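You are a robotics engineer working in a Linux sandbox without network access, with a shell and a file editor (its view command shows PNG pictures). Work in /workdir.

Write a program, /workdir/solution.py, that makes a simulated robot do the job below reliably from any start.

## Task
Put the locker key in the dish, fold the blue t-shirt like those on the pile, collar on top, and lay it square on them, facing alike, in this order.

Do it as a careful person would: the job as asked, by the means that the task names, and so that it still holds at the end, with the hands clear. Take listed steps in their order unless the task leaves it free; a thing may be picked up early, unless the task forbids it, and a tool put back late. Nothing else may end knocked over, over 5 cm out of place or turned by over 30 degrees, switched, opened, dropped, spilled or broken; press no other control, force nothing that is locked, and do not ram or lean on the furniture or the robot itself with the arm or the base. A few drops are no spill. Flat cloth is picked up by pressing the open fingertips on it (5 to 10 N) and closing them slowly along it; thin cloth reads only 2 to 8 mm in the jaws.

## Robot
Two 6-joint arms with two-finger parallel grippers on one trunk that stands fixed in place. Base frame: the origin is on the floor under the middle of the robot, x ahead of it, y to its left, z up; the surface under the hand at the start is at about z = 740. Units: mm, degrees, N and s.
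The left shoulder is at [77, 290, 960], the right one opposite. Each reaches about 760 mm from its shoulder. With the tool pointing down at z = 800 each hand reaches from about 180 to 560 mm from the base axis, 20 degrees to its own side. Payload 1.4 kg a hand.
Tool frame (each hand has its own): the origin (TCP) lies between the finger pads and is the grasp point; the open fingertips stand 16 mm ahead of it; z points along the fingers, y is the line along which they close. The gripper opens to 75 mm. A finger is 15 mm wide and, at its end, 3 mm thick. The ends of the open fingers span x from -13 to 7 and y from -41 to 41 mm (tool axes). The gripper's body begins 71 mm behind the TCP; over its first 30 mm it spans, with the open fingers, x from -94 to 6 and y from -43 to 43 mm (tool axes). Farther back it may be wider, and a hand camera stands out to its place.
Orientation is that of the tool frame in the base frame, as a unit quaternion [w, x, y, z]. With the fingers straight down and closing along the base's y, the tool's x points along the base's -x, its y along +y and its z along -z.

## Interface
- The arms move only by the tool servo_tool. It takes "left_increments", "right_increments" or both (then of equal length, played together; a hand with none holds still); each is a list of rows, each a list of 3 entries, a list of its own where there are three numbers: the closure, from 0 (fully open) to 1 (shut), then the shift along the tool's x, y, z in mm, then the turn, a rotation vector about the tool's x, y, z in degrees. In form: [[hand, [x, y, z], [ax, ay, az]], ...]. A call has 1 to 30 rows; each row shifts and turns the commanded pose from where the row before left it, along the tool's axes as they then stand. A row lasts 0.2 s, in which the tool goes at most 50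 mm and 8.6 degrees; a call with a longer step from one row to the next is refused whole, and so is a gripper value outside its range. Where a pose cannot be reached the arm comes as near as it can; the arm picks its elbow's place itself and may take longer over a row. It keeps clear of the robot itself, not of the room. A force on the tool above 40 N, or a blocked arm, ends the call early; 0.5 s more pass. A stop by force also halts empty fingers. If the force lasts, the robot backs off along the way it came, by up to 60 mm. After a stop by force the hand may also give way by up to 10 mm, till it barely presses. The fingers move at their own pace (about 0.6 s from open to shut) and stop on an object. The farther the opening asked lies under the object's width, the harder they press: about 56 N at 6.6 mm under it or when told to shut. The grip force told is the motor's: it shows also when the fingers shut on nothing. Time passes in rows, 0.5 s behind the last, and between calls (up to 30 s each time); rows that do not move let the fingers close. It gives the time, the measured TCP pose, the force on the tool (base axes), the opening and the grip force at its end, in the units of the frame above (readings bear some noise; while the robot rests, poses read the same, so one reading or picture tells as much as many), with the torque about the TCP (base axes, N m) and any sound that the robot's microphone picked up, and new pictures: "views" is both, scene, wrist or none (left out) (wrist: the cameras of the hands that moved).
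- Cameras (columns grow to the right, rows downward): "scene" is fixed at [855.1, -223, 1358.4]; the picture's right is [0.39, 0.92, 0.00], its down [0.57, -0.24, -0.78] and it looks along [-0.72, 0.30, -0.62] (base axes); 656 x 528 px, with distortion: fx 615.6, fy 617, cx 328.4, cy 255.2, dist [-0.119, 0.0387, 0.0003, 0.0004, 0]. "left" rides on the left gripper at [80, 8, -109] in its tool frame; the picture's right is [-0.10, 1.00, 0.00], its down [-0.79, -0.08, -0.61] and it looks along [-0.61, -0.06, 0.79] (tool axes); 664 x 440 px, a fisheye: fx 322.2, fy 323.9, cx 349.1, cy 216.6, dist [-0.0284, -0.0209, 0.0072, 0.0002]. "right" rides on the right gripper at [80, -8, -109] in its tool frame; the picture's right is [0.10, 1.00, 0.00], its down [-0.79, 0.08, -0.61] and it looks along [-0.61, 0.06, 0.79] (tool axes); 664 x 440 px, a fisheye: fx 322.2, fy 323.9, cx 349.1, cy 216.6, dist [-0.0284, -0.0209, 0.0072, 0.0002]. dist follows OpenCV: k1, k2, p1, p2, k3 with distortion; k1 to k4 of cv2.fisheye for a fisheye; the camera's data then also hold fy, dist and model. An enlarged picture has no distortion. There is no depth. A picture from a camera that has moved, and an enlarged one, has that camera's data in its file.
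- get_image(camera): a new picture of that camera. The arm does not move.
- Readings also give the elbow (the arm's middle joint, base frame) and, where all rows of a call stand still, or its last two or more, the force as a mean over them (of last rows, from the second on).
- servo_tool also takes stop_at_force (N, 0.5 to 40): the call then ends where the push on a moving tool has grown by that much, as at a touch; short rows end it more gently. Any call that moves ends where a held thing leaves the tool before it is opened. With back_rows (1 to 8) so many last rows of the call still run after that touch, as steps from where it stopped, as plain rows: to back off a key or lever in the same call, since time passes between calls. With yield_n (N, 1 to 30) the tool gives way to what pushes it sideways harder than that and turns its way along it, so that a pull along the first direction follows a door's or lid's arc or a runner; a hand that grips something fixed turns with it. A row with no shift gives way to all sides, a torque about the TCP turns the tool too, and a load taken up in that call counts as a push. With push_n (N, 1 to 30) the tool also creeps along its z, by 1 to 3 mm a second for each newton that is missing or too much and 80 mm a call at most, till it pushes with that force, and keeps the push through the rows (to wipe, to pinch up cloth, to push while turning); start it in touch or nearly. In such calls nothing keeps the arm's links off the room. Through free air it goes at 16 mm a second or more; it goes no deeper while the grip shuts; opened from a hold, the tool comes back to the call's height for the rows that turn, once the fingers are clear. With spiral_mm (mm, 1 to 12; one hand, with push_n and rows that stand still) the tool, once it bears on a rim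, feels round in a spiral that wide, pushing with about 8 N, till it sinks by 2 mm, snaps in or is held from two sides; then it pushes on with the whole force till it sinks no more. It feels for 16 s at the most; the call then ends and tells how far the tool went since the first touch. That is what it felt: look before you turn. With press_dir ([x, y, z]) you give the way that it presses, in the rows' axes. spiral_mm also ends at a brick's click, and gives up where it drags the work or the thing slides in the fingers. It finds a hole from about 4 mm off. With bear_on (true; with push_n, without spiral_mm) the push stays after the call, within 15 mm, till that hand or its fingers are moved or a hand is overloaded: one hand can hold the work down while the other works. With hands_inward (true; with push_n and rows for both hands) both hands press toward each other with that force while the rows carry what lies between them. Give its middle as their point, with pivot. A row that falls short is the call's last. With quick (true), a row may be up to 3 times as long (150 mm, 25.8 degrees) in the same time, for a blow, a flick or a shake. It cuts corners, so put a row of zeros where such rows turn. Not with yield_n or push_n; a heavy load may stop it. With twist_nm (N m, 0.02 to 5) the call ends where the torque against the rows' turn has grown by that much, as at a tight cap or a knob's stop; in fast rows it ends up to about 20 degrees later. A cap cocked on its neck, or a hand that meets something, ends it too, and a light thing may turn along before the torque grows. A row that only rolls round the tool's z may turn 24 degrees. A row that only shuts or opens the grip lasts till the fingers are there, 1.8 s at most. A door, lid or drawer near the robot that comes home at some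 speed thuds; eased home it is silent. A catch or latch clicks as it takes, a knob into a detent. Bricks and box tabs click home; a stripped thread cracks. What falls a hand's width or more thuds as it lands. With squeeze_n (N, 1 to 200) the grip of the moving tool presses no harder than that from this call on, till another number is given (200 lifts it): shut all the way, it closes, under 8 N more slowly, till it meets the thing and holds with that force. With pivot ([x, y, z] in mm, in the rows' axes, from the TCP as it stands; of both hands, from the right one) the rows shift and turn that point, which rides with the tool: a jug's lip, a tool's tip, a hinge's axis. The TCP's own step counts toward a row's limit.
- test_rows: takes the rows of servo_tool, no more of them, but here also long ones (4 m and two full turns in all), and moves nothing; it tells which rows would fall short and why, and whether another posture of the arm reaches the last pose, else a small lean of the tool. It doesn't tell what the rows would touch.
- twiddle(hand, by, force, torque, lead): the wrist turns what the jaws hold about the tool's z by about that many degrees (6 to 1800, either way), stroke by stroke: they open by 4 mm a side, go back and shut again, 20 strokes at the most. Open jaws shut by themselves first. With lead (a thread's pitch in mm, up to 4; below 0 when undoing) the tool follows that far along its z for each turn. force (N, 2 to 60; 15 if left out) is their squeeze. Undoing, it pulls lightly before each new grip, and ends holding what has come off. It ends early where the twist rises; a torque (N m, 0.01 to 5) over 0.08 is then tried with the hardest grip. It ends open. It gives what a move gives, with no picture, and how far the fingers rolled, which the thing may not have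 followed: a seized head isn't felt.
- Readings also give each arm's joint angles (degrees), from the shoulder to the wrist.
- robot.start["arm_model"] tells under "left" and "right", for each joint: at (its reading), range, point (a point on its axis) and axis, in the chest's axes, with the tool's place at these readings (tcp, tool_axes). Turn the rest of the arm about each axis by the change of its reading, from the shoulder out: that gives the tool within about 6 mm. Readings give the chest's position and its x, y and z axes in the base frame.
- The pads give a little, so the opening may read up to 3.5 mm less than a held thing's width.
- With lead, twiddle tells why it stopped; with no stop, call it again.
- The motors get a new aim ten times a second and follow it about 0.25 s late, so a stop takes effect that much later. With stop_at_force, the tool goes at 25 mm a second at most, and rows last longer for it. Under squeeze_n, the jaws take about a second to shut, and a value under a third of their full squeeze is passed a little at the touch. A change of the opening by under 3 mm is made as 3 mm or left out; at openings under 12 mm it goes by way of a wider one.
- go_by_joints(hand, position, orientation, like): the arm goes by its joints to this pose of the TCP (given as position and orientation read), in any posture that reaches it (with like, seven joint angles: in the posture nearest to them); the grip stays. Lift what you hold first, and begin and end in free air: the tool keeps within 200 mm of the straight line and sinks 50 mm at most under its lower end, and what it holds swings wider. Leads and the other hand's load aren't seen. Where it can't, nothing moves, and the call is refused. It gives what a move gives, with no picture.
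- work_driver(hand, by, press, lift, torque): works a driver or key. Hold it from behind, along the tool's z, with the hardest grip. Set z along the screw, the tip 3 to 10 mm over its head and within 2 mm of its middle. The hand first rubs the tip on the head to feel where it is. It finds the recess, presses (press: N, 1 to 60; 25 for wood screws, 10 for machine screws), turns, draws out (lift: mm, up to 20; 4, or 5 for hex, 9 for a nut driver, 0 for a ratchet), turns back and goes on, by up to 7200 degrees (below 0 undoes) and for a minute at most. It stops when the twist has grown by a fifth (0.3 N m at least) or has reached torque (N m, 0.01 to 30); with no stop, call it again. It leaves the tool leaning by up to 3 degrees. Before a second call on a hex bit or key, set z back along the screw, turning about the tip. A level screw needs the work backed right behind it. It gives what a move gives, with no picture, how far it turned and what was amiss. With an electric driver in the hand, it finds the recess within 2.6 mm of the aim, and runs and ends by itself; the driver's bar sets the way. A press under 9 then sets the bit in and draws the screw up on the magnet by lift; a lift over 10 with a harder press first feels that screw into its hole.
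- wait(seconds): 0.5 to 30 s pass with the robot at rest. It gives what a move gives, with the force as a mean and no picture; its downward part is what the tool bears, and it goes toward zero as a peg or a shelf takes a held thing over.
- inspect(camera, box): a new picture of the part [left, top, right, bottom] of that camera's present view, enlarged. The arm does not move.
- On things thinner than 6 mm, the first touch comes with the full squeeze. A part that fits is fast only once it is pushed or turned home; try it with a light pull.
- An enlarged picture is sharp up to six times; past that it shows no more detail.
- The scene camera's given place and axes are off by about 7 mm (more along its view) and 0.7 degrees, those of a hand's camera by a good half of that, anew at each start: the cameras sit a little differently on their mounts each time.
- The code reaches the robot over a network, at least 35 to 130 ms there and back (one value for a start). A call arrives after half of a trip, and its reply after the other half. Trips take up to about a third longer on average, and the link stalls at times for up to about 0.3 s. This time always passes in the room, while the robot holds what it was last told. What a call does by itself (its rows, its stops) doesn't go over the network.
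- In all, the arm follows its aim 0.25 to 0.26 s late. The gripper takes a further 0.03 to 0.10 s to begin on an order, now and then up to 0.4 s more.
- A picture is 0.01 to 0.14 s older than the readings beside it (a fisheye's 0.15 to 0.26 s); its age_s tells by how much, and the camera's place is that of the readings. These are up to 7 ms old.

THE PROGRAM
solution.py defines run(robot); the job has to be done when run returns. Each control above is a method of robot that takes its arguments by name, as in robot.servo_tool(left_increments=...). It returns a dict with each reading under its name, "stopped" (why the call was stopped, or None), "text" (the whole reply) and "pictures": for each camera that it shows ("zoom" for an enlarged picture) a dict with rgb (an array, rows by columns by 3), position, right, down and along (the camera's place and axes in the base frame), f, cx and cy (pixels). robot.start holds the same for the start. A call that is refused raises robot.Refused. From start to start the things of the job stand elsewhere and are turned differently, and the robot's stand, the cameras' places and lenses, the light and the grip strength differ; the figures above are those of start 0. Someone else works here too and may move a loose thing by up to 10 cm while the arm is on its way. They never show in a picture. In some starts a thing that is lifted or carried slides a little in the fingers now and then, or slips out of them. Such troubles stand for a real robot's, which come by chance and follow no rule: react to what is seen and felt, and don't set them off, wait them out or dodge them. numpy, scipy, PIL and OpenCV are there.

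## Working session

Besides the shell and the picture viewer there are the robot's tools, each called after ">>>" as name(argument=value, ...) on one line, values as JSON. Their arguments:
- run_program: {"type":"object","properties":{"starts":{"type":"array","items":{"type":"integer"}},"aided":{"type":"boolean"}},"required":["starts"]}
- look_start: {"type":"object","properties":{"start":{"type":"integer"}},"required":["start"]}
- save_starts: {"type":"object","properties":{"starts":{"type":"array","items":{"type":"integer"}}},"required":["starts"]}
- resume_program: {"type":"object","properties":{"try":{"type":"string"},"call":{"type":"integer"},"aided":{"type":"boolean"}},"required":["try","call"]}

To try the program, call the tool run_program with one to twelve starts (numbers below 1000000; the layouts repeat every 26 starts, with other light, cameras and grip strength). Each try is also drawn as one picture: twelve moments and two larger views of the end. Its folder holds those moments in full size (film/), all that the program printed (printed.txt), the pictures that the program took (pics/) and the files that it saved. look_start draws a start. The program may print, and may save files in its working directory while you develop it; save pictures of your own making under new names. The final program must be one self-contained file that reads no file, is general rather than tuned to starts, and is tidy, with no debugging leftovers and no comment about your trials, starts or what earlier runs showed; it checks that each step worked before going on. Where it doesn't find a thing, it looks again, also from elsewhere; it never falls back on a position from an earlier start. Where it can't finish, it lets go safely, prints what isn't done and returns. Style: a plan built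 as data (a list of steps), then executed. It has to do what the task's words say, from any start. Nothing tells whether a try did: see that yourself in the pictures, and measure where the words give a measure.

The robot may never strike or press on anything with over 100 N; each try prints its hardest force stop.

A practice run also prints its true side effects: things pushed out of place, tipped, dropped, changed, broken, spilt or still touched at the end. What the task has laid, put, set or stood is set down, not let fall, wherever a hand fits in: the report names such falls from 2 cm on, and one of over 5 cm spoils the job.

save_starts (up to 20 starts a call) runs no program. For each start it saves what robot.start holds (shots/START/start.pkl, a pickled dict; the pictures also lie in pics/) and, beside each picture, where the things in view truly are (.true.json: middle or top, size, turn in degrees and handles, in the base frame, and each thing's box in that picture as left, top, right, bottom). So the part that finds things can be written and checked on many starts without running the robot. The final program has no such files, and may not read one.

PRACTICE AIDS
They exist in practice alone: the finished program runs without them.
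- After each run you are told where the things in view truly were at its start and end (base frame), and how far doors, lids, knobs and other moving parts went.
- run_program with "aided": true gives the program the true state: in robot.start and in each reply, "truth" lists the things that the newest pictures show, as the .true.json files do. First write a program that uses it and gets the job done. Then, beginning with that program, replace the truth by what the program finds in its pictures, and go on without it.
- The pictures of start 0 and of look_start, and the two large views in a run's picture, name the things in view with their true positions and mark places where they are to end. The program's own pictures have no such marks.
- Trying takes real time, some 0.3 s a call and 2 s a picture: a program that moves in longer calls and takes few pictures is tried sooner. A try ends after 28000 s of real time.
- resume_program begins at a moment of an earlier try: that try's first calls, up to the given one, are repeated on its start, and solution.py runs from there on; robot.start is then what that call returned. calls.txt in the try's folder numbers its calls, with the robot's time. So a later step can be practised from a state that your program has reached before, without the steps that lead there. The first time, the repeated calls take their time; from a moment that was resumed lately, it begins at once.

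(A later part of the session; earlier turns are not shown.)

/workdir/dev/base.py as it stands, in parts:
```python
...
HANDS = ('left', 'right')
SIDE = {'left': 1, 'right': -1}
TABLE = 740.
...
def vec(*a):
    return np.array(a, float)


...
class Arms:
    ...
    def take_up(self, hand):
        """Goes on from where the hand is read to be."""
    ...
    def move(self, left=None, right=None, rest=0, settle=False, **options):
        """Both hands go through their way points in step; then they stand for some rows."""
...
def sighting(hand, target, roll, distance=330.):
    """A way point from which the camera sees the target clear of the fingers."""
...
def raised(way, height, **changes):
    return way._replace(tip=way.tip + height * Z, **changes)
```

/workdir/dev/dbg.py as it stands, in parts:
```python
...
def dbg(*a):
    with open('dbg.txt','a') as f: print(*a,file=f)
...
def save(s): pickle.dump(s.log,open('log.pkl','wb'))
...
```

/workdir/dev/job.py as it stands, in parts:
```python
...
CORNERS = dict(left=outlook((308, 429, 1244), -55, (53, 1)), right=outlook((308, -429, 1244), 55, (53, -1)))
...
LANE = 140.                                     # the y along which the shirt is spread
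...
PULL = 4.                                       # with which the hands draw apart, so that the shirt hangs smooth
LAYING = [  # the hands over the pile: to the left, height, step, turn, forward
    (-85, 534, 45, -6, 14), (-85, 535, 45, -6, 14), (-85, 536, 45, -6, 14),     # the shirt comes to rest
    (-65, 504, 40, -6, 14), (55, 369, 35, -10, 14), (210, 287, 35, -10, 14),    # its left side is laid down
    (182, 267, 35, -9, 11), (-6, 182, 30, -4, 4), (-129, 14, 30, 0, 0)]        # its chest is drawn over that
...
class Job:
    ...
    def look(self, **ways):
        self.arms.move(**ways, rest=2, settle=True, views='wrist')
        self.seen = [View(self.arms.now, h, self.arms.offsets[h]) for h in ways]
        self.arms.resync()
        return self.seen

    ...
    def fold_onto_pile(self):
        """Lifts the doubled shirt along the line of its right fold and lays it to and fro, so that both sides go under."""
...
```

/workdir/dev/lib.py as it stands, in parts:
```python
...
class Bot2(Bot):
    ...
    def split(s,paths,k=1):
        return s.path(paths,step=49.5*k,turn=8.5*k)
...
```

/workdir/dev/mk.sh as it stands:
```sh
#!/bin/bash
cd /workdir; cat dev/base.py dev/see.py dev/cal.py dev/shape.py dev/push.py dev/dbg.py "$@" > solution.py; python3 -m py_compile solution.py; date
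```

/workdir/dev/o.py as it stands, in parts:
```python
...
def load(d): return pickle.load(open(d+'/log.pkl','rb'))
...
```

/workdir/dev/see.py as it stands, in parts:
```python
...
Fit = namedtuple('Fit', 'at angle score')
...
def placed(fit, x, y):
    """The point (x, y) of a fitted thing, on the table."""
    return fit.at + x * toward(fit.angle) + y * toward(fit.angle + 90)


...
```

```bash
cd /workdir && tail -12 runs/037_start1260/solution.py | head -8 | cut -c1-200; diff <(sed -n '/the job/,$p' runs/037_start1260/solution.py) <(sed -n '/the job/,$p' runs/038_start1260/solution.py) | grep -E '^[<>]' | cut -c1-170 | head -50; python3 dev/pl.py 037,038 | cut -c1-190; cat dev/rg3.py | head -30
```

```text
    for step in PLAN:
        if (undone and not step.tidies) or not attempt(job, step):
            undone.append(step.name)
        save(job.arms)  # DEV
    with contextlib.suppress(Exception): job.look(**CORNERS); job.see_pile(job.pile); dbg('end'); save(job.arms)  # DEV
    print('Not done: %s.' % '; '.join(undone) if undone else 'Done.')

V={}
<     (-65, 504, 40, -6, 14), (55, 369, 35, -12, 14), (212, 287, 35, -12, 14),    # its left side is laid down
<     (184, 267, 35, -10, 11), (-6, 182, 30, -4, 4), (-129, 14, 30, 0, 0)]        # its chest is drawn over that
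>     (-65, 504, 40, -6, 14), (55, 369, 35, -10, 14), (210, 287, 35, -10, 14),    # its left side is laid down
>     (182, 267, 35, -9, 11), (-6, 182, 30, -4, 4), (-129, 14, 30, 0, 0)]        # its chest is drawn over that
<         """Pinches the cloth up from just above it; a hand that gets none presses harder."""
<         missed = grasps
>         """Pinches the cloth up from just above it; a hand that gets none tries harder, and clear of the edge."""
>         missed = dict(grasps)
<             missed = {h: w for h, w in grasps.items() if self.arms.gap(h) < 1}
>             missed = {h: w for h, w in missed.items() if self.arms.gap(h) < 1}
<             self.arms.move(**{h: [raised(w, 4, grip=1.), raised(w, 6), raised(w, 6), raised(w, 35)]
>             again = {h: w._replace(tip=w.tip + 12 * X * (w.tip[0] < self.front + 45)) for h, w in missed.items()}
>             self.arms.move(**{h: [raised(w, 4, grip=1.), raised(w, 6), raised(w, 6), raised(again[h], 35)]
>             missed = again
<             if self.arms.clear(**{h: [raised(w, 170), raised(w, 70), w] for h, w in grasps.items()}):
>             if self.arms.clear(**{h: [raised(w, 170), w, w._replace(force=-7 * Z)] for h, w in grasps.items()}):
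<                 self.pinch(force, **grasps)
<                 return grasps
>                 return self.pinch(force, **grasps)
<         line = placed(stripe, -131, 0)
>         line = placed(stripe, -133, 0)
<         self.half = Fit(vec(max(331, self.front + 14), LANE, TABLE), -5., 1.)
>         self.half = Fit(vec(max(331, self.front + 40), LANE, TABLE), -5., 1.)
<         grasps = self.take((dict(left=Way(rear, roll - a, .25, lean * toward(roll - a)),
<                                  right=upright('right', fore, roll + b, .25))
<                             for a, b in ((0, 0), (12, 0), (15, 12), (24, 20), (32, 28), (42, 36))
<                             for lean in (14, 25, 36)), 8.)
<         apart = norm(fore - rear) + 8
>         self.take((dict(left=Way(rear, roll - a, .25, lean * toward(roll - a)),
>                         right=upright('right', fore, roll + b, .25))
>                    for a, b in ((0, 0), (12, 0), (15, 12), (24, 20), (32, 28), (42, 36))
>                    for lean in (14, 25, 36)), 8.)
>         grasps = dict(self.arms.way)
>         apart = norm(fore - grasps['left'].tip) + 8
>         zoom(self)  # DEV
<     PULL=[2.5,4,6][n%3]; V.update(ease=.6)
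>     PULL=[4.5,5.5][n%2]; V.update(ease=.6)
> def zoom(job):
>     job.arms.move(right=CORNERS['right'])
>     c=job.arms.robot.start['pictures']['scene']; d=np.c_[c['right'],c['down'],c['along']].T@(job.pile.at+50*Z-c['position'])
>     u,v=c['cx']+c['f']*d[0]/d[2],c['cy']+c['f']*d[1]/d[2]
>     try: cv2.imwrite('zoom.png',job.arms.robot.inspect(camera='scene',box=[max(0,int(u-160)),int(v-130),int(u+160),min(527,int(v+130))])['pictures']['zoom']['rgb'][...,
>     except Exception as e: dbg('zoomfail',e)
1251 RL -199,118 A 5,-154,11 B 264,-141,9 len 260 read+-5 cmd+14 dz 4 gaps [5.7, 6.1] [4.9, 3.8] ch -3,14,-3,26 cr -6 neck 354,2 hem 276,242
1252 RL -159,135 A -4,-141,14 B 278,-131,9 len 283 read+2 cmd+16 dz 8 gaps [9.0, 7.8] [4.8, 4.5] ch -5,14,-5,28 cr -8 neck 322,-2 hem 310,269
1253 RL -176,137 A 2,-147,9 B 294,-143,9 len 292 read+-3 cmd+31 dz 7 gaps [4.4, 5.5] [3.6, 5.1] ch -7,14,-7,32 cr -6 neck 340,-11 hem 304,310
1256 RL -173,152 A 4,-133,9 B 280,-123,11 len 276 read+-10 cmd+37 dz -5 gaps [5.6, 6.2] [4.6, 5.2] ch -5,14,-5,32 cr -6 neck 331,11 hem 316,271
1258 RL -159,166 A 12,-141,8 B 300,-122,11 len 288 read+-4 cmd+27 dz -2 gaps [4.2, 8.2] [3.7, 4.6] ch -2,14,-2,34 cr -6 neck 326,12 hem 332,315
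1260 RL -131,159 A 5,-145,11 B 292,-139,12 len 287 read+-6 cmd+7 dz 1 gaps [7.8, 4.2] [3.6, 4.1] ch -6,14,-6,32 cr -7 neck 322,-5 hem 321,285
1262 RL -160,156 A 1,-136,10 B 303,-110,12 len 304 read+-1 cmd+35 dz 11 gaps [7.6, 5.0] [4.0, 5.0] ch -1,25,-1,40 cr -5 neck 325,8 hem 319,304
1263 RL -176,118 A 13,-156,9 B 275,-139,11 len 263 read+14 cmd+26 dz 5 gaps [6.1, 8.7] [5.7, 4.2] ch -2,25,-2,32 cr -4 neck 344,1 hem 300,304
1268 RL -170,133 A 17,-144,9 B 300,-143,11 len 283 read+-6 cmd+26 dz 8 gaps [7.4, 7.1] [3.7, 4.0] ch -7,14,-7,32 cr -5 neck 335,-13 hem 309,313
1249 RL -200,128 A 14,-154,11 B 288,-136,10 len 274 read+9 cmd+38 dz 6 gaps [4.2, 5.0] [4.0, 4.8] ch -4,25,-4,38 cr -6 neck 352,4 hem 276,293
1251 RL -193,117 A -2,-157,10 B 257,-158,10 len 259 read+21 cmd+33 dz 29 gaps [8.0, 8.4] [6.1, 4.6] ch -7,14,-7,24 cr -5 neck 344,-23 hem 211,262
1252 RL -158,134 A 2,-147,13 B 289,-136,7 len 288 read+-3 cmd+21 dz 6 gaps [6.7, 6.2] [4.2, 4.8] ch -8,14,-8,30 cr -8 neck 345,-5 hem 303,300
1257 RL -196,129 A 21,-146,5 B 295,-145,11 len 274 read+11 cmd+50 dz -1 gaps [3.7, 7.9] [3.4, 4.8] ch -7,25,-7,38 cr -6 neck 361,-12 hem 269,291
1258 RL -185,152 A 9,-133,8 B 295,-122,11 len 286 read+-1 cmd+33 dz 3 gaps [5.8, 8.6] [5.1, 5.1] ch -4,14,-4,36 cr -6 neck 331,15 hem 295,308
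1260 RL -130,153 A -1,-144,11 B 269,-125,10 len 271 read+2 cmd+23 dz 7 gaps [4.1, 7.7] [3.6, 7.1] ch -2,14,-2,32 cr -5 neck 333,13 hem 319,304
1262 RL -137,151 A -5,-153,10 B 286,-146,10 len 291 read+-6 cmd+24 dz 6 gaps [7.6, 7.6] [4.0, 4.6] ch -8,14,-8,32 cr -7 neck 338,0 hem 306,312
1263 RL -174,120 A 1,-163,7 B 286,-166,12 len 285 read+17 cmd+43 dz 13 gaps [2.3, 6.8] [1.9, 6.5] ch -6,14,-6,32 cr -3 neck 353,-15 hem 264,295
1268 RL -170,168 A 25,-140,9 B 309,-121,10 len 285 read+-12 cmd+20 dz -2 gaps [8.7, 6.5] [4.7, 5.0] ch -4,14,-4,36 cr -7 neck 329,15 hem 317,320
1270 RL -169,128 A 5,-164,12 B 293,-134,12 len 289 read+9 cmd+24 dz 15 gaps [5.9, 6.8] [4.7, 6.2] ch -3,25,-3,36 cr -4 neck 339,-12 hem 286,314
1274 RL -179,145 A 16,-144,11 B 300,-131,12 len 284 read+1 cmd+24 dz 4 gaps [4.4, 4.1] [4.1, 4.1] ch -3,25,-3,36 cr -5 neck 333,7 hem 314,321
1276 RL -148,115 A 10,-160,12 B 291,-157,8 len 281 read+-8 cmd+15 dz -2 gaps [6.2, 6.2] [4.8, 5.5] ch -9,14,-9,28 cr -6 neck 350,-22 hem 278,278
import sys; sys.path.insert(0,'/workdir/dev')
from tr import *
import os
def tipr(r,h,off):
    p,R=forward(h,joints(r,h)+off[h])[:2]; return p+TIP*R[:,2]
cache='/workdir/dev/rg3.pkl'; DB=pickle.load(open(cache,'rb')) if os.path.exists(cache) else {}
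for tag in sys.argv[1].split(','):
  for d in runs(tag):
    key=d.split('/')[-1].replace('start','')
    if key in DB: continue
    log=load(d); D={}
    for l in open(d+'/dbg.txt'):
        if l[0]=='#': n=int(l[1:].split()[0])
        for k in ('half ','close','reach','gaps','laid0','laid ','mark','inward','flat'):
            if l.startswith(k): D[k.strip()]=nums(l); D['n'+k.strip()]=n
    if 'laid' not in D: continue
    off=log[-1]['offsets']; f=upper(log,D['nmark']); t=shirt(log,D['nlaid']); c=np.array([loc(f,p)[:2] for p in t['corners']]); nk=loc(f,t['neck'])
    hv,cv=D['half'],D['close']; ax=Fit(vec(hv[0],hv[1],740),D['reach'][2],1)
    top=Map([View(log[D['nhalf']],h,off[h]) for h in HANDS],height=6.); back=D['reach'][0]
    e=lambda x,s:top.extent(placed(ax,x,0),ax.angle+90*s,380)
    th=shirt(log,D['nhalf']); hem=[loc(ax,p) for p in th['own_corners'][:2]]
    DB[key]=dict(RLx=c[0,0],RLy=c[0,1],RRx=c[1,0],RRy=c[1,1],FRx=c[2,0],FRy=c[2,1],FLx=c[3,0],FLy=c[3,1],nx=nk[0],ny=nk[1],top=t['top_z']-779,
       back=back,front=D['reach'][1],inward=D.get('inward',[0])[0],skew=heading(np.subtract(cv[5:7],cv[:2]))-hv[5],Lrear=e(30-back,1),Lmid=e(40,1),Lfore=e(110,1),Rrear=e(30-back,-1),Rmid=e(40,-1),hemL=hem[0][0],hemR=hem[1][0],hemLy=hem[0][1],hemRy=hem[1][1])
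pickle.dump(DB,open(cache,'wb'))
PLEAT='027_734 027_762 027_873 035_1121 036_1258 036_1260 036_1262 036_1270 037_1260'.split()
K=[k for k in DB if k[:3] in sys.argv[1] and k not in PLEAT]; names=list(DB[K[0]]); M=np.array([[DB[k][n] for n in names] for k in K],float)
print(len(K),' '.join('%s %.0f±%.0f'%(n,m,s) for n,m,s in zip(names,M.mean(0),M.std(0))))
F=names[11:]; tags=sorted({k[:3] for k in K}); T=np.array([[k[:3]==t for t in tags] for k in K],float)
for i,n in enumerate(names[:11]):
    sel=[]; y=M[:,i]; res=lambda s:(lambda A:(np.linalg.lstsq(A,y,rcond=None)[0],A))(np.c_[M[:,[names.index(x) for x in s]]-M[:,[names.index(x) for x in s]].mean(0),T])
```

```bash
cd /workdir && cat dev/dbg.py; ls dev/*.py | tr '\n' ' '; cat dev/tr.py; sed -n '/== fold_onto_pile/,/== check_pile/p' runs/038_start1260/dbg.txt | cut -c1-170 | sed 's/array//g; s/  */ /g'; grep -n "" runs/038_start1260/calls.txt | sed -n '60,75p' | cut -c1-120
```

```text
# DEVBLOCK
import pickle, os, time
np.set_printoptions(precision=1,suppress=True,linewidth=160)
T0=[time.time()]
def dbg(*a):
    with open('dbg.txt','a') as f: print(*a,file=f)
def note(s):
    r=s.now; r['cmd']=dict(s.command); r['offsets']=s.offsets; s.log.append(r)
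    out=f"#{len(s.log)-1} t={r['t']} ({time.time()-T0[0]:.0f}s) {''.join(k[0] for k in r.get('pictures',{}))}"; T0[0]=time.time()
    for h in HANDS:
        p,R=s.pose(h)
        out+=f" | {h[0]} {p.round().astype(int)} e{(p-s.command[h][0]).round().astype(int)} F{np.round(r[h+'_contact_force']).astype(int)} g{r[h+'_finger_gap']}"
    dbg(out, r['stopped'] or '', [l for l in r['text'].split('\n') if not l.startswith(('t:','left_','right_','chest','left joints','right joints'))] or '')
def save(s): pickle.dump(s.log,open('log.pkl','wb'))
def variant(): return int(os.getcwd().split('start')[-1].split('_')[0])//26
def truth(s,name='blue t-shirt'):
    for r in s.log[::-1]:
        for t in r.get('truth',[]):
            if t['name']==name and 'centre' in t: return t
# ENDDEV
dev/ba.py dev/ba2.py dev/base.py dev/bo.py dev/c.py dev/c2.py dev/c3.py dev/c4.py dev/cal.py dev/chain.py dev/dbg.py dev/e1.py dev/e10.py dev/e11.py dev/e12.py dev/e13.py dev/e14.py dev/e15.py dev/e2.py dev/e3.py dev/e4.py dev/e5.py dev/e6.py dev/e7.py dev/e8.py dev/e9.py dev/exp.py dev/fake.py dev/job.py dev/job_019.py dev/job_021.py dev/job_strip.py dev/kin.py dev/lag.py dev/lean.py dev/lib.py dev/m.py dev/mk.py dev/mkres.py dev/mkres2.py dev/mont.py dev/mos.py dev/o.py dev/ortho0.py dev/p.py dev/p2.py dev/pe.py dev/ph.py dev/pl.py dev/ps.py dev/pu.py dev/push.py dev/push_019.py dev/push_021.py dev/q.py dev/res.py dev/rg.py dev/rg2.py dev/rg3.py dev/s.py dev/search.py dev/see.py dev/sh.py dev/shape.py dev/show.py dev/sk.py dev/st.py dev/sz.py dev/t.py dev/t2.py dev/t3.py dev/t4.py dev/t5.py dev/t6.py dev/tr.py dev/u.py dev/v.py dev/vis.py dev/vis2.py dev/x.py import sys; sys.path.insert(0,'/workdir/dev')
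from o import *
def nums(l): return [float(x) for x in re.findall(r'-?\d+\.?\d*(?:e-?\d+)?',re.sub(r'np\.float\d+','',l))]
def shirt(log,n):
    for r in log[n::-1][:3]:
        for t in r.get('truth',[]):
            if t['name']=='blue t-shirt': return t
def upper(log,n):
    for r in log[n::-1]:
        for t in r.get('truth',[]):
            if t['name'].startswith('folded') and t['centre'][2]>760:
                f=Fit(level(t['centre']),wrap(t['yaw']+90+30,180)-30,1); return f._replace(at=placed(f,*SHIFT))
SHIFT=(0,0)
def loc(fit,p): return ((np.array(p)-fit.at)@rot(Z,fit.angle)).round().astype(int).tolist()
def j(x): return str(x).replace(' ','').replace('],[',' ').replace('[','').replace(']','')
if __name__=='__main__':
  for d in runs(sys.argv[1]):
    log=load(d); pile=None; name=d.split('start')[-1]
    for l in open(d+'/dbg.txt'):
        if l[0]=='#': n=int(l[1:].split()[0])
        if l.startswith('mark'):
            v=nums(l); m=Fit(vec(v[0],v[1],740),v[3],1); pile=upper(log,n)
            if 'm' in sys.argv[2]: print(name,'mark',loc(pile,m.at)[:2],round(m.angle-pile.angle,1))
        if l.startswith('=='): step=l.split()[1]
        if l.startswith('half ') and 'h' in sys.argv[2]:
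            v=nums(l); s=Fit(vec(v[0],v[1],740),v[3],1); t=shirt(log,n)
            print(name,'half hem',j([loc(s,p)[:2] for p in t['own_corners'][:2]]),'neck',j(loc(s,t['neck'])[:2]),'box',j([loc(s,p)[:2] for p in t['corners'][:2]]))
        if l.startswith('lay') and 'l' in sys.argv[2] or l.startswith('laid') and 'f' in sys.argv[2] and pile:
            t=shirt(log,n)
            if t: print(name,l[:5].strip(),j([loc(pile,p)[:2] for p in t['corners']]),'| neck',j(loc(pile,t['neck'])),'| top',int(t['top_z']-779),'hem',j([loc(pile,p)[0] for p in t['own_corners'][:2]]))
            if l.startswith('laid '): pile=None
== fold_onto_pile
#60 t=192.2 (5s) r | l [360 369 901] e[1 1 0] F[2 0 0] g33.5 | r [ 339 -88 1330] e[ 2 1 -2] F[0 0 1] g75.0 
pile (([ 491. , -351.7, 740. ]), np.float64(-64.44215837529632)) Fit(at=([ 470. , -308.9, 740. ]), angle=np.float64(-64.20119749157055), score=np.float64(170.
mark Fit(at=([ 470. , -308.9, 740. ]), angle=np.float64(-64.20119749157055), score=1)
#61 t=195.9 (4s) r | l [360 369 901] e[1 1 0] F[ 2 0 -1] g33.5 | r [ 446 -346 964] e[ 0 -3 1] F[-1 0 0] g75.0 
sight Fit(at=([ 468.3, -310.7, 740. ]), angle=np.float64(-63.932296930052274), score=np.float64(171.88732121105608))
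#62 t=199.9 (3s) | l [360 369 901] e[1 1 0] F[4 1 0] g33.5 | r [ 304 -434 1253] e[ 2 -2 -4] F[ 1 1 -5] g75.0 
#63 t=205.5 (5s) l | l [ 389 -240 940] e[ 5 -1 4] F[ 2 -2 1] g75.0 | r [ 304 -434 1253] e[ 2 -2 -3] F[ 1 2 -2] g75.0 
sight Fit(at=([ 470.9, -324.9, 740. ]), angle=np.float64(-63.972130036625714), score=np.float64(177.7805553852585))
#64 t=210.5 (5s) rl | l [ 302 434 1263] e[ 0 -1 2] F[ 0 0 -2] g75.0 | r [ 304 -434 1256] e[ 2 -2 0] F[0 0 0] g75.0 
half Fit(at=([450.7, 127. , 740. ]), angle=np.float64(-3.257266202328722), score=np.float64(174.12799796326283)) -5.0 0.8511268496513367 137.0
#65 t=215.0 (6s) rl | l [381 154 994] e[1 2 1] F[-3 1 -2] g75.0 | r [552 -24 939] e[ 3 -3 3] F[-1 0 1] g75.0 
close Fit(at=([450.9, 122. , 740. ]), angle=np.float64(-3.5803742804563754), score=np.float64(176.64816397503807)) Fit(at=([656., 120., 740.]), angle=-0.1286331
reach 137.5 186.0 -1.749537550210755
inward 15.808032720851353
choice [(-2, 14), (-2, 32)]
#66 t=217.4 (2s) | l [330 -5 832] e[ 3 -1 8] F[-2 2 2] g56.3 | r [591 -9 825] e[-1 -2 2] F[-1 -1 0] g56.3 
#67 t=220.6 (33s) | l [332 -13 765] e[ 17 -22 25] F[ 0 0 10] g4.1 | r [597 -6 763] e[30 14 52] F[-1 -2 9] g7.7 
gaps [4.1, 7.7]
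#68 t=224.8 (67s) | l [ 284 27 1312] e[12 -2 -3] F[ 1 0 -8] g3.7 | r [ 503 -154 1296] e[-11 15 -7] F[0 4 1] g7.1 
#69 t=227.6 (35s) | l [ 359 -239 1324] e[ 4 -8 -24] F[-2 2 -6] g3.6 | r [ 446 -507 1317] e[ 0 13 -9] F[2 2 3] g7.1 
#70 t=234.3 (95s) | l [ 315 -264 843] e[ 2 -1 8] F[-2 12 0] g3.4 | r [ 439 -508 839] e[4 1 9] F[0 0 2] g7.0 
#71 t=235.1 (15s) | l [ 300 -274 826] e[ 4 -3 12] F[-1 10 1] g3.4 | r [ 424 -515 816] e[ 2 -1 7] F[1 0 2] g7.0 
#72 t=239.7 (35s) | l [ 308 -265 933] e[ 4 3 -12] F[ 2 -2 -1] g32.5 | r [ 427 -510 928] e[ -1 0 -10] F[-3 2 -3] g33.0 
== smooth_collar
#73 t=243.7 (3s) | l [ 302 436 1260] e[ 0 1 -1] F[ 2 -2 -3] g75.0 | r [ 427 -510 929] e[-1 0 -9] F[-1 0 -2] g33.0 
#74 t=246.0 (3s) r | l [ 302 436 1260] e[ 0 1 -1] F[ 0 -2 -2] g75.0 | r [ 436 -373 1050] e[ 0 -4 -3] F[ 0 0 -1] g75.0 
laid0 19.200000000000003
#75 t=248.2 (2s) | l [ 302 436 1260] e[ 0 1 -1] F[ 0 -1 -3] g75.0 | r [ 551 -459 834] e[2 0 4] F[-9 4 -1] g75.0 
#76 t=251.6 (33s) | l [ 302 436 1260] e[ 0 1 -1] F[ 1 -2 -3] g75.0 | r [ 552 -473 804] e[-9 13 1] F[ 5 -1 3] g75.0 
drawn [12.7 -2.1 1.2] 29.200000000000003
#77 t=253.1 (14s) | l [ 302 436 1260] e[ 0 1 -1] F[ 0 -1 -2] g75.0 | r [ 561 -480 901] e[ 1 5 -12] F[-8 3 -3] g75.0 
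== check_pile
60:60 181.4 s servo_tool
61:61 186.0 s servo_tool
62:62 192.2 s servo_tool
63:63 195.9 s servo_tool
64:64 199.9 s servo_tool
65:65 205.5 s servo_tool
66:66 210.5 s servo_tool
67:67 215.0 s servo_tool
68:68 215.2 s test_rows
69:69 217.4 s servo_tool
70:70 220.6 s servo_tool
71:71 224.8 s servo_tool
72:72 227.6 s servo_tool
73:73 234.3 s servo_tool
74:74 235.1 s servo_tool
75:75 239.7 s servo_tool
```

```bash
cd /workdir && cp -r dev dev038 2>/dev/null; cat > dev/e16.py <<'E'

V={'ease':.6}
def vary(): pass
def zoom(job): pass
def nums(l): return [float(x) for x in re.findall(r'-?\d+\.?\d*(?:e-?\d+)?',re.sub(r'np\.float\d+','',l))]
class Replay:
    def __init__(s,robot,log,n0,n1): s.r,s.log,s.n,s.n1=robot,log,n0,n1; s.start=log[n0]; s.Refused=robot.Refused
    def servo_tool(s,**k):
        if s.n<s.n1:
            s.n+=1; return dict(s.log[s.n])
        return s.r.servo_tool(**k)
    def test_rows(s,**k):
        return s.r.test_rows(**k) if s.n>=s.n1 else {'text':''}
    def __getattr__(s,k): return getattr(s.r,k)
def restore(robot,src,upto):
    log=pickle.load(open('/workdir/runs/%s/log.pkl'%src,'rb')); D={}; step=None
    for l in open('/workdir/runs/%s/dbg.txt'%src):
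        if l[0]=='#': n=int(l[1:].split()[0])
        if l.startswith('=='):
            step=l.split()[1]
            if step=='fold_onto_pile': n0=n
        if l.startswith('survey'): front=nums(l)[0]
        if step=='fold_onto_pile':
            if l.startswith('pile') and 'pile' not in D: D['pile']=nums(l)
            if l.startswith('gaps'): D['gaps']=n
            if l.startswith('close'): D['close']=n
    job=Job(Replay(robot,log,n0,D[upto])); a=job.arms; a.offsets=log[-1]['offsets']; job.front=front
    for h in HANDS: a.take_up(h)
    a.command=dict(log[n0]['cmd']); p=D['pile']; job.pile=Fit(vec(*p[:3]),p[3],1.)
    job.half=Fit(vec(max(331,front+40),LANE,TABLE),-5.,1.)
    return job
K=[0]
def snap(job,box=None,name=''):
    r=job.arms.robot.r
    im=(r.inspect(camera='scene',box=box)['pictures']['zoom'] if box else r.get_image(camera='scene')['pictures']['scene'])['rgb']
    cv2.imwrite('s%02d%s.png'%(K[0],name),im[...,::-1]); K[0]+=1
def final(job):
    job.arms.move(right=CORNERS['right'])
    snap(job,name='end')
    job.look(right=sighting('right', placed(job.pile, -20, 0) + 60 * Z, job.pile.angle, 400.)); dbg('laid ',0)
    save(job.arms)
E
cat > dev/e17.py <<'E'
def run(robot):
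    job=restore(robot,'038_start1260','gaps')
    global PULL; PULL=4.5
    carry=job.carry
    def staged(**ways):
        for i in range(len(ways['left'])):
            carry(**{h:w[i:i+1] for h,w in ways.items()})
            if K[0] or i: snap(job)
    job.carry=staged
    job.fold_onto_pile(); job.arms.move(left=CORNERS['left']); final(job)
E
dev/mk.sh dev/job.py dev/e16.py dev/e17.py
```

```text
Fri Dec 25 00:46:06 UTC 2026
```

>>> resume_program(try="038_start1260", call=70, aided=true)

```text
start 1260: the program ran to its end; ended at 259 s after 28 calls; force stops 0; side effects: crew pile was pushed out of place; picture: runs/039_start1260/film.png
truly, at the start (base frame, mm): locker key middle [392.0, -179.0, 748.0], turned 34.0 degrees; dish top [454.0, 433.0, 744.0], turned -121.0 degrees; blue t-shirt middle [517.0, 16.0, 755.0], its own corners (two of the hem, then the upper outer ends) [[698.0, 304.0, 742.0], [337.0, 276.0, 742.0], [422.0, 12.0, 741.0], [611.0, 31.0, 741.0]], the middle of its top edge [503.0, -71.0, 772.0], 39% lying open; folded blue t-shirt middle [514.0, -426.0, 769.0], turned -82.0 degrees; folded blue t-shirt middle [530.0, -423.0, 749.0], turned -84.0 degrees; dish middle [454.0, 433.0, 752.0], turned -121.0 degrees
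truly, at the end (base frame, mm): locker key middle [454.0, 495.0, 752.0], turned 157.0 degrees; dish top [453.0, 490.0, 744.0], turned -122.0 degrees; blue t-shirt middle [495.0, -345.0, 793.0], its own corners (two of the hem, then the upper outer ends) [[590.0, -467.0, 781.0], [482.0, -491.0, 781.0], [549.0, -377.0, 788.0], [483.0, -375.0, 780.0]], the middle of its top edge [565.0, -500.0, 781.0], 28% lying open; folded blue t-shirt middle [500.0, -358.0, 769.0], turned -154.0 degrees; folded blue t-shirt middle [491.0, -373.0, 749.0], turned -156.0 degrees
```

```bash
cd /workdir; d=$(ls -d runs/039*); ls $d | tr '\n' ' '; python3 dev/tr.py 039 f; cat > dev/sn.py <<'E'
import cv2,glob,sys,numpy as np
fs=[f for p in sys.argv[1].split(',') for f in sorted(glob.glob('/workdir/runs/'+p))]; cols=int(sys.argv[2]); w=int(sys.argv[3]); box=eval(sys.argv[4]) if len(sys.argv)>4 else None
ims=[]
for f in fs:
    im=cv2.imread(f)
    if box: im=im[box[1]:box[3],box[0]:box[2]]
    im=cv2.resize(im,(w,int(w*im.shape[0]/im.shape[1])),interpolation=cv2.INTER_CUBIC)
    im=np.clip(im.astype(float)*1.35,0,255).astype('uint8'); cv2.putText(im,f.split('/')[-2][:3]+' '+f.split('/')[-1][:-4],(5,20),0,.6,(0,0,255),2); ims.append(im)
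while len(ims)%cols: ims.append(0*ims[0])
cv2.imwrite('/workdir/view/z.png',np.vstack([np.hstack(ims[i:i+cols]) for i in range(0,len(ims),cols)]))
E
python3 dev/sn.py '039*/s*.png' 4 450
```

```text
calls.txt dbg.txt film film.png log.pkl pics printed.txt s00.png s01.png s02.png s03.png s04.png s05.png s06.png s07.png s08.png s09.png s10.png s11end.png solution.py 1260 laid -139,151 -174,-126 138,-143 151,130 | neck 156,-4,41 | top 52 hem 137,112
```

View /workdir/view/z.png

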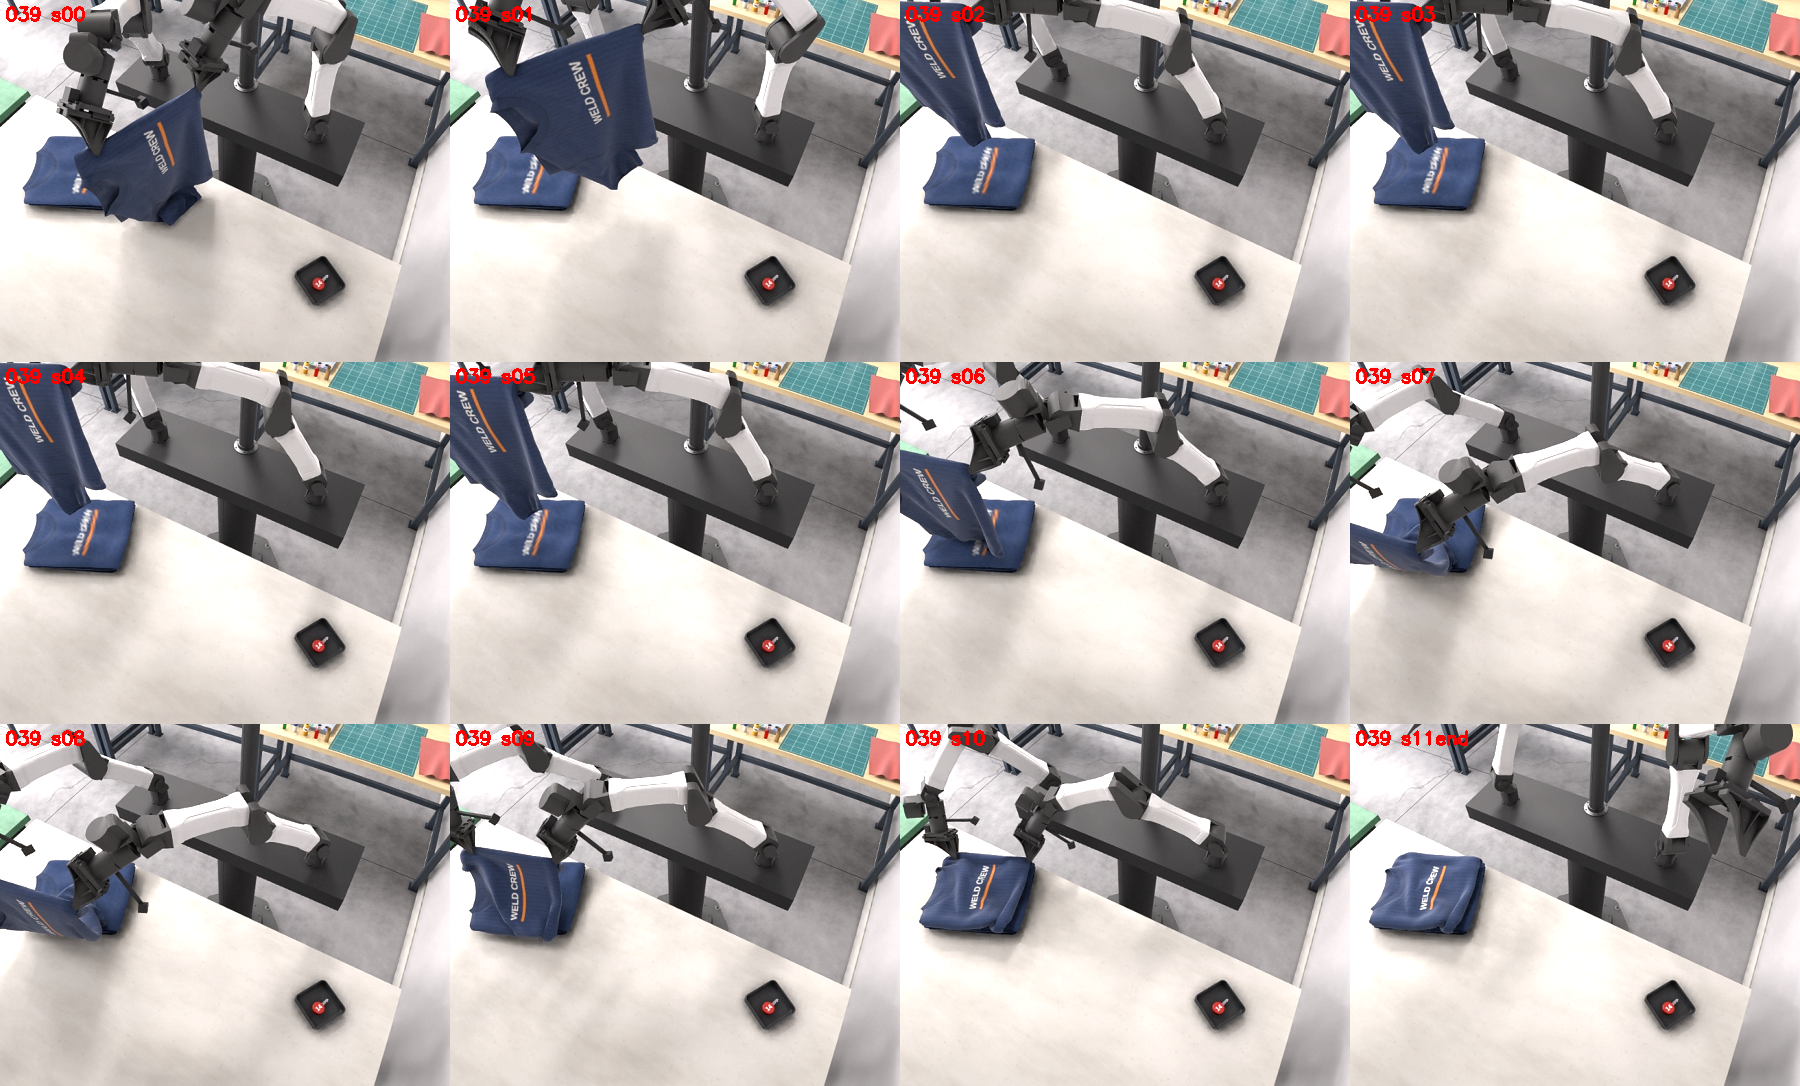

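```bash
cd /workdir && python3 dev/sn.py '039*/s01.png,039*/s04.png,039*/s06.png,039*/s07.png,039*/s09.png,039*/s11end.png' 3 560 '(0,20,320,340)'
```

```text
(no output)
```

View /workdir/view/z.png

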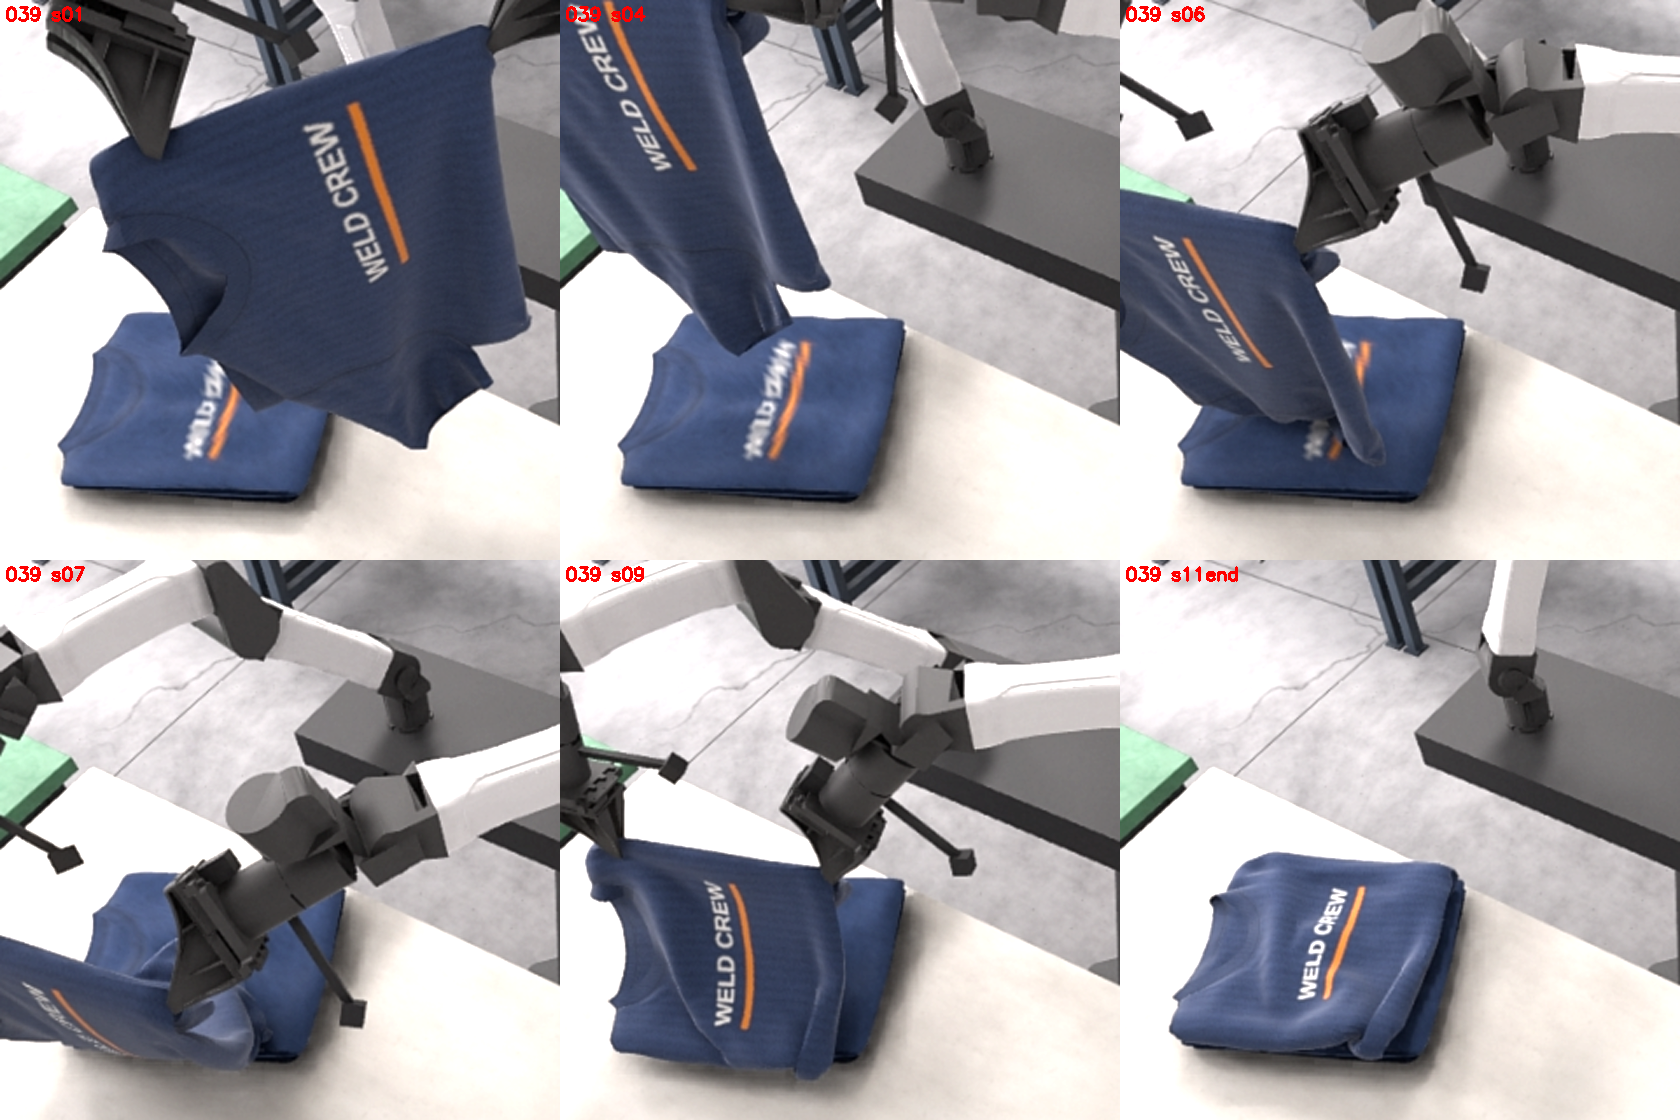

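```bash
cd /workdir && cat > dev/e17.py <<'E'
def run(robot):
    global PULL,LAYING
    V.update(OPT)
    job=restore(robot,V.get('src','038_start1260'),V.get('upto','gaps'))
    PULL=V.get('pull',4.5); LAYING=V.get('lay',LAYING)
    carry=job.carry; n=[0]
    def staged(**ways):
        n[0]+=1
        for h in HANDS:
            for i,w in enumerate(ways[h]):
                last=len(ways[h])-i
                k=1 if n[0]<3 and (n[0],i)!=(1,0) else (n[0]==3)*np.clip((last-3)/2,0,1)
                ways[h][i]=raised(w,k*SIDE[h]*V.get('tilt',0)/2)
                if 'edit' in V: ways[h][i]=V['edit'](h,ways[h][i],n[0],i,k,job)
        carry(**ways)
        if n[0]==2: snap(job)
    job.carry=staged
    job.fold_onto_pile(); job.arms.move(left=CORNERS['left']); final(job)
E
cat > dev/xp.sh <<'E'
#!/bin/bash
cd /workdir; echo "OPT=dict($1)" > /tmp/opt.py; dev/mk.sh dev/job.py dev/e16.py /tmp/opt.py dev/e17.py
E
chmod +x dev/xp.sh; dev/xp.sh "pull=7.5"
```

```text
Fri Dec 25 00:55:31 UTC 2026
```

>>> resume_program(try="038_start1260", call=70, aided=true)

```text
start 1260: the program ran to its end; ended at 254 s after 10 calls; force stops 0; side effects: crew pile was pushed out of place; picture: runs/040_start1260/film.png
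truly, at the start (base frame, mm): locker key middle [392.0, -179.0, 748.0], turned 34.0 degrees; dish top [454.0, 433.0, 744.0], turned -121.0 degrees; blue t-shirt middle [517.0, 16.0, 755.0], its own corners (two of the hem, then the upper outer ends) [[698.0, 304.0, 742.0], [337.0, 276.0, 742.0], [422.0, 12.0, 741.0], [611.0, 31.0, 741.0]], the middle of its top edge [503.0, -71.0, 772.0], 39% lying open; folded blue t-shirt middle [514.0, -426.0, 769.0], turned -82.0 degrees; folded blue t-shirt middle [530.0, -423.0, 749.0], turned -84.0 degrees; dish middle [454.0, 433.0, 752.0], turned -121.0 degrees
truly, at the end (base frame, mm): locker key middle [454.0, 495.0, 752.0], turned 157.0 degrees; dish top [453.0, 490.0, 744.0], turned -122.0 degrees; blue t-shirt middle [494.0, -345.0, 793.0], its own corners (two of the hem, then the upper outer ends) [[577.0, -470.0, 781.0], [489.0, -497.0, 781.0], [548.0, -375.0, 787.0], [475.0, -386.0, 787.0]], the middle of its top edge [565.0, -501.0, 781.0], 28% lying open; folded blue t-shirt middle [500.0, -358.0, 769.0], turned -154.0 degrees; folded blue t-shirt middle [491.0, -373.0, 749.0], turned -156.0 degrees
```

```bash
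cd /workdir && dev/xp.sh "tilt=30"
```

```text
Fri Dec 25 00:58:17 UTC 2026
```

>>> resume_program(try="038_start1260", call=70, aided=true)

```text
start 1260: the program ran to its end; ended at 254 s after 10 calls; force stops 0; side effects: crew pile was pushed out of place; picture: runs/041_start1260/film.png
truly, at the start (base frame, mm): locker key middle [392.0, -179.0, 748.0], turned 34.0 degrees; dish top [454.0, 433.0, 744.0], turned -121.0 degrees; blue t-shirt middle [517.0, 16.0, 755.0], its own corners (two of the hem, then the upper outer ends) [[698.0, 304.0, 742.0], [337.0, 276.0, 742.0], [422.0, 12.0, 741.0], [611.0, 31.0, 741.0]], the middle of its top edge [503.0, -71.0, 772.0], 39% lying open; folded blue t-shirt middle [514.0, -426.0, 769.0], turned -82.0 degrees; folded blue t-shirt middle [530.0, -423.0, 749.0], turned -84.0 degrees; dish middle [454.0, 433.0, 752.0], turned -121.0 degrees
truly, at the end (base frame, mm): locker key middle [454.0, 495.0, 752.0], turned 157.0 degrees; dish top [453.0, 490.0, 744.0], turned -122.0 degrees; blue t-shirt middle [492.0, -339.0, 794.0], its own corners (two of the hem, then the upper outer ends) [[562.0, -453.0, 781.0], [464.0, -486.0, 780.0], [547.0, -383.0, 784.0], [473.0, -358.0, 793.0]], the middle of its top edge [565.0, -495.0, 781.0], 27% lying open; folded blue t-shirt middle [500.0, -358.0, 769.0], turned -154.0 degrees; folded blue t-shirt middle [491.0, -373.0, 749.0], turned -156.0 degrees
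```

```bash
cd /workdir && dev/xp.sh "tilt=-30"
```

```text
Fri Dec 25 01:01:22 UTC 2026
```

>>> resume_program(try="038_start1260", call=70, aided=true)

```text
start 1260: the program ran to its end; ended at 254 s after 10 calls; force stops 0; side effects: crew pile was pushed out of place; picture: runs/042_start1260/film.png
truly, at the start (base frame, mm): locker key middle [392.0, -179.0, 748.0], turned 34.0 degrees; dish top [454.0, 433.0, 744.0], turned -121.0 degrees; blue t-shirt middle [517.0, 16.0, 755.0], its own corners (two of the hem, then the upper outer ends) [[698.0, 304.0, 742.0], [337.0, 276.0, 742.0], [422.0, 12.0, 741.0], [611.0, 31.0, 741.0]], the middle of its top edge [503.0, -71.0, 772.0], 39% lying open; folded blue t-shirt middle [514.0, -426.0, 769.0], turned -82.0 degrees; folded blue t-shirt middle [530.0, -423.0, 749.0], turned -84.0 degrees; dish middle [454.0, 433.0, 752.0], turned -121.0 degrees
truly, at the end (base frame, mm): locker key middle [454.0, 495.0, 752.0], turned 157.0 degrees; dish top [453.0, 490.0, 744.0], turned -122.0 degrees; blue t-shirt middle [502.0, -351.0, 793.0], its own corners (two of the hem, then the upper outer ends) [[618.0, -479.0, 781.0], [500.0, -495.0, 781.0], [561.0, -375.0, 799.0], [522.0, -399.0, 780.0]], the middle of its top edge [565.0, -502.0, 781.0], 28% lying open; folded blue t-shirt middle [500.0, -358.0, 769.0], turned -154.0 degrees; folded blue t-shirt middle [491.0, -373.0, 749.0], turned -156.0 degrees
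```

```bash
cd /workdir; for t in 040 041 042; do python3 dev/tr.py $t f; done; python3 dev/sn.py '04[012]*/s00.png,04[012]*/s01end.png' 3 480 '(0,0,260,320)'
```

```text
1260 laid -154,131 -173,-127 140,-145 150,126 | neck 157,-4,41 | top 53 hem 134,120
1260 laid -135,153 -172,-126 140,-140 140,118 | neck 152,-2,41 | top 58 hem 113,99
1260 laid -124,144 -173,-127 142,-147 160,145 | neck 158,-5,41 | top 51 hem 160,123
```

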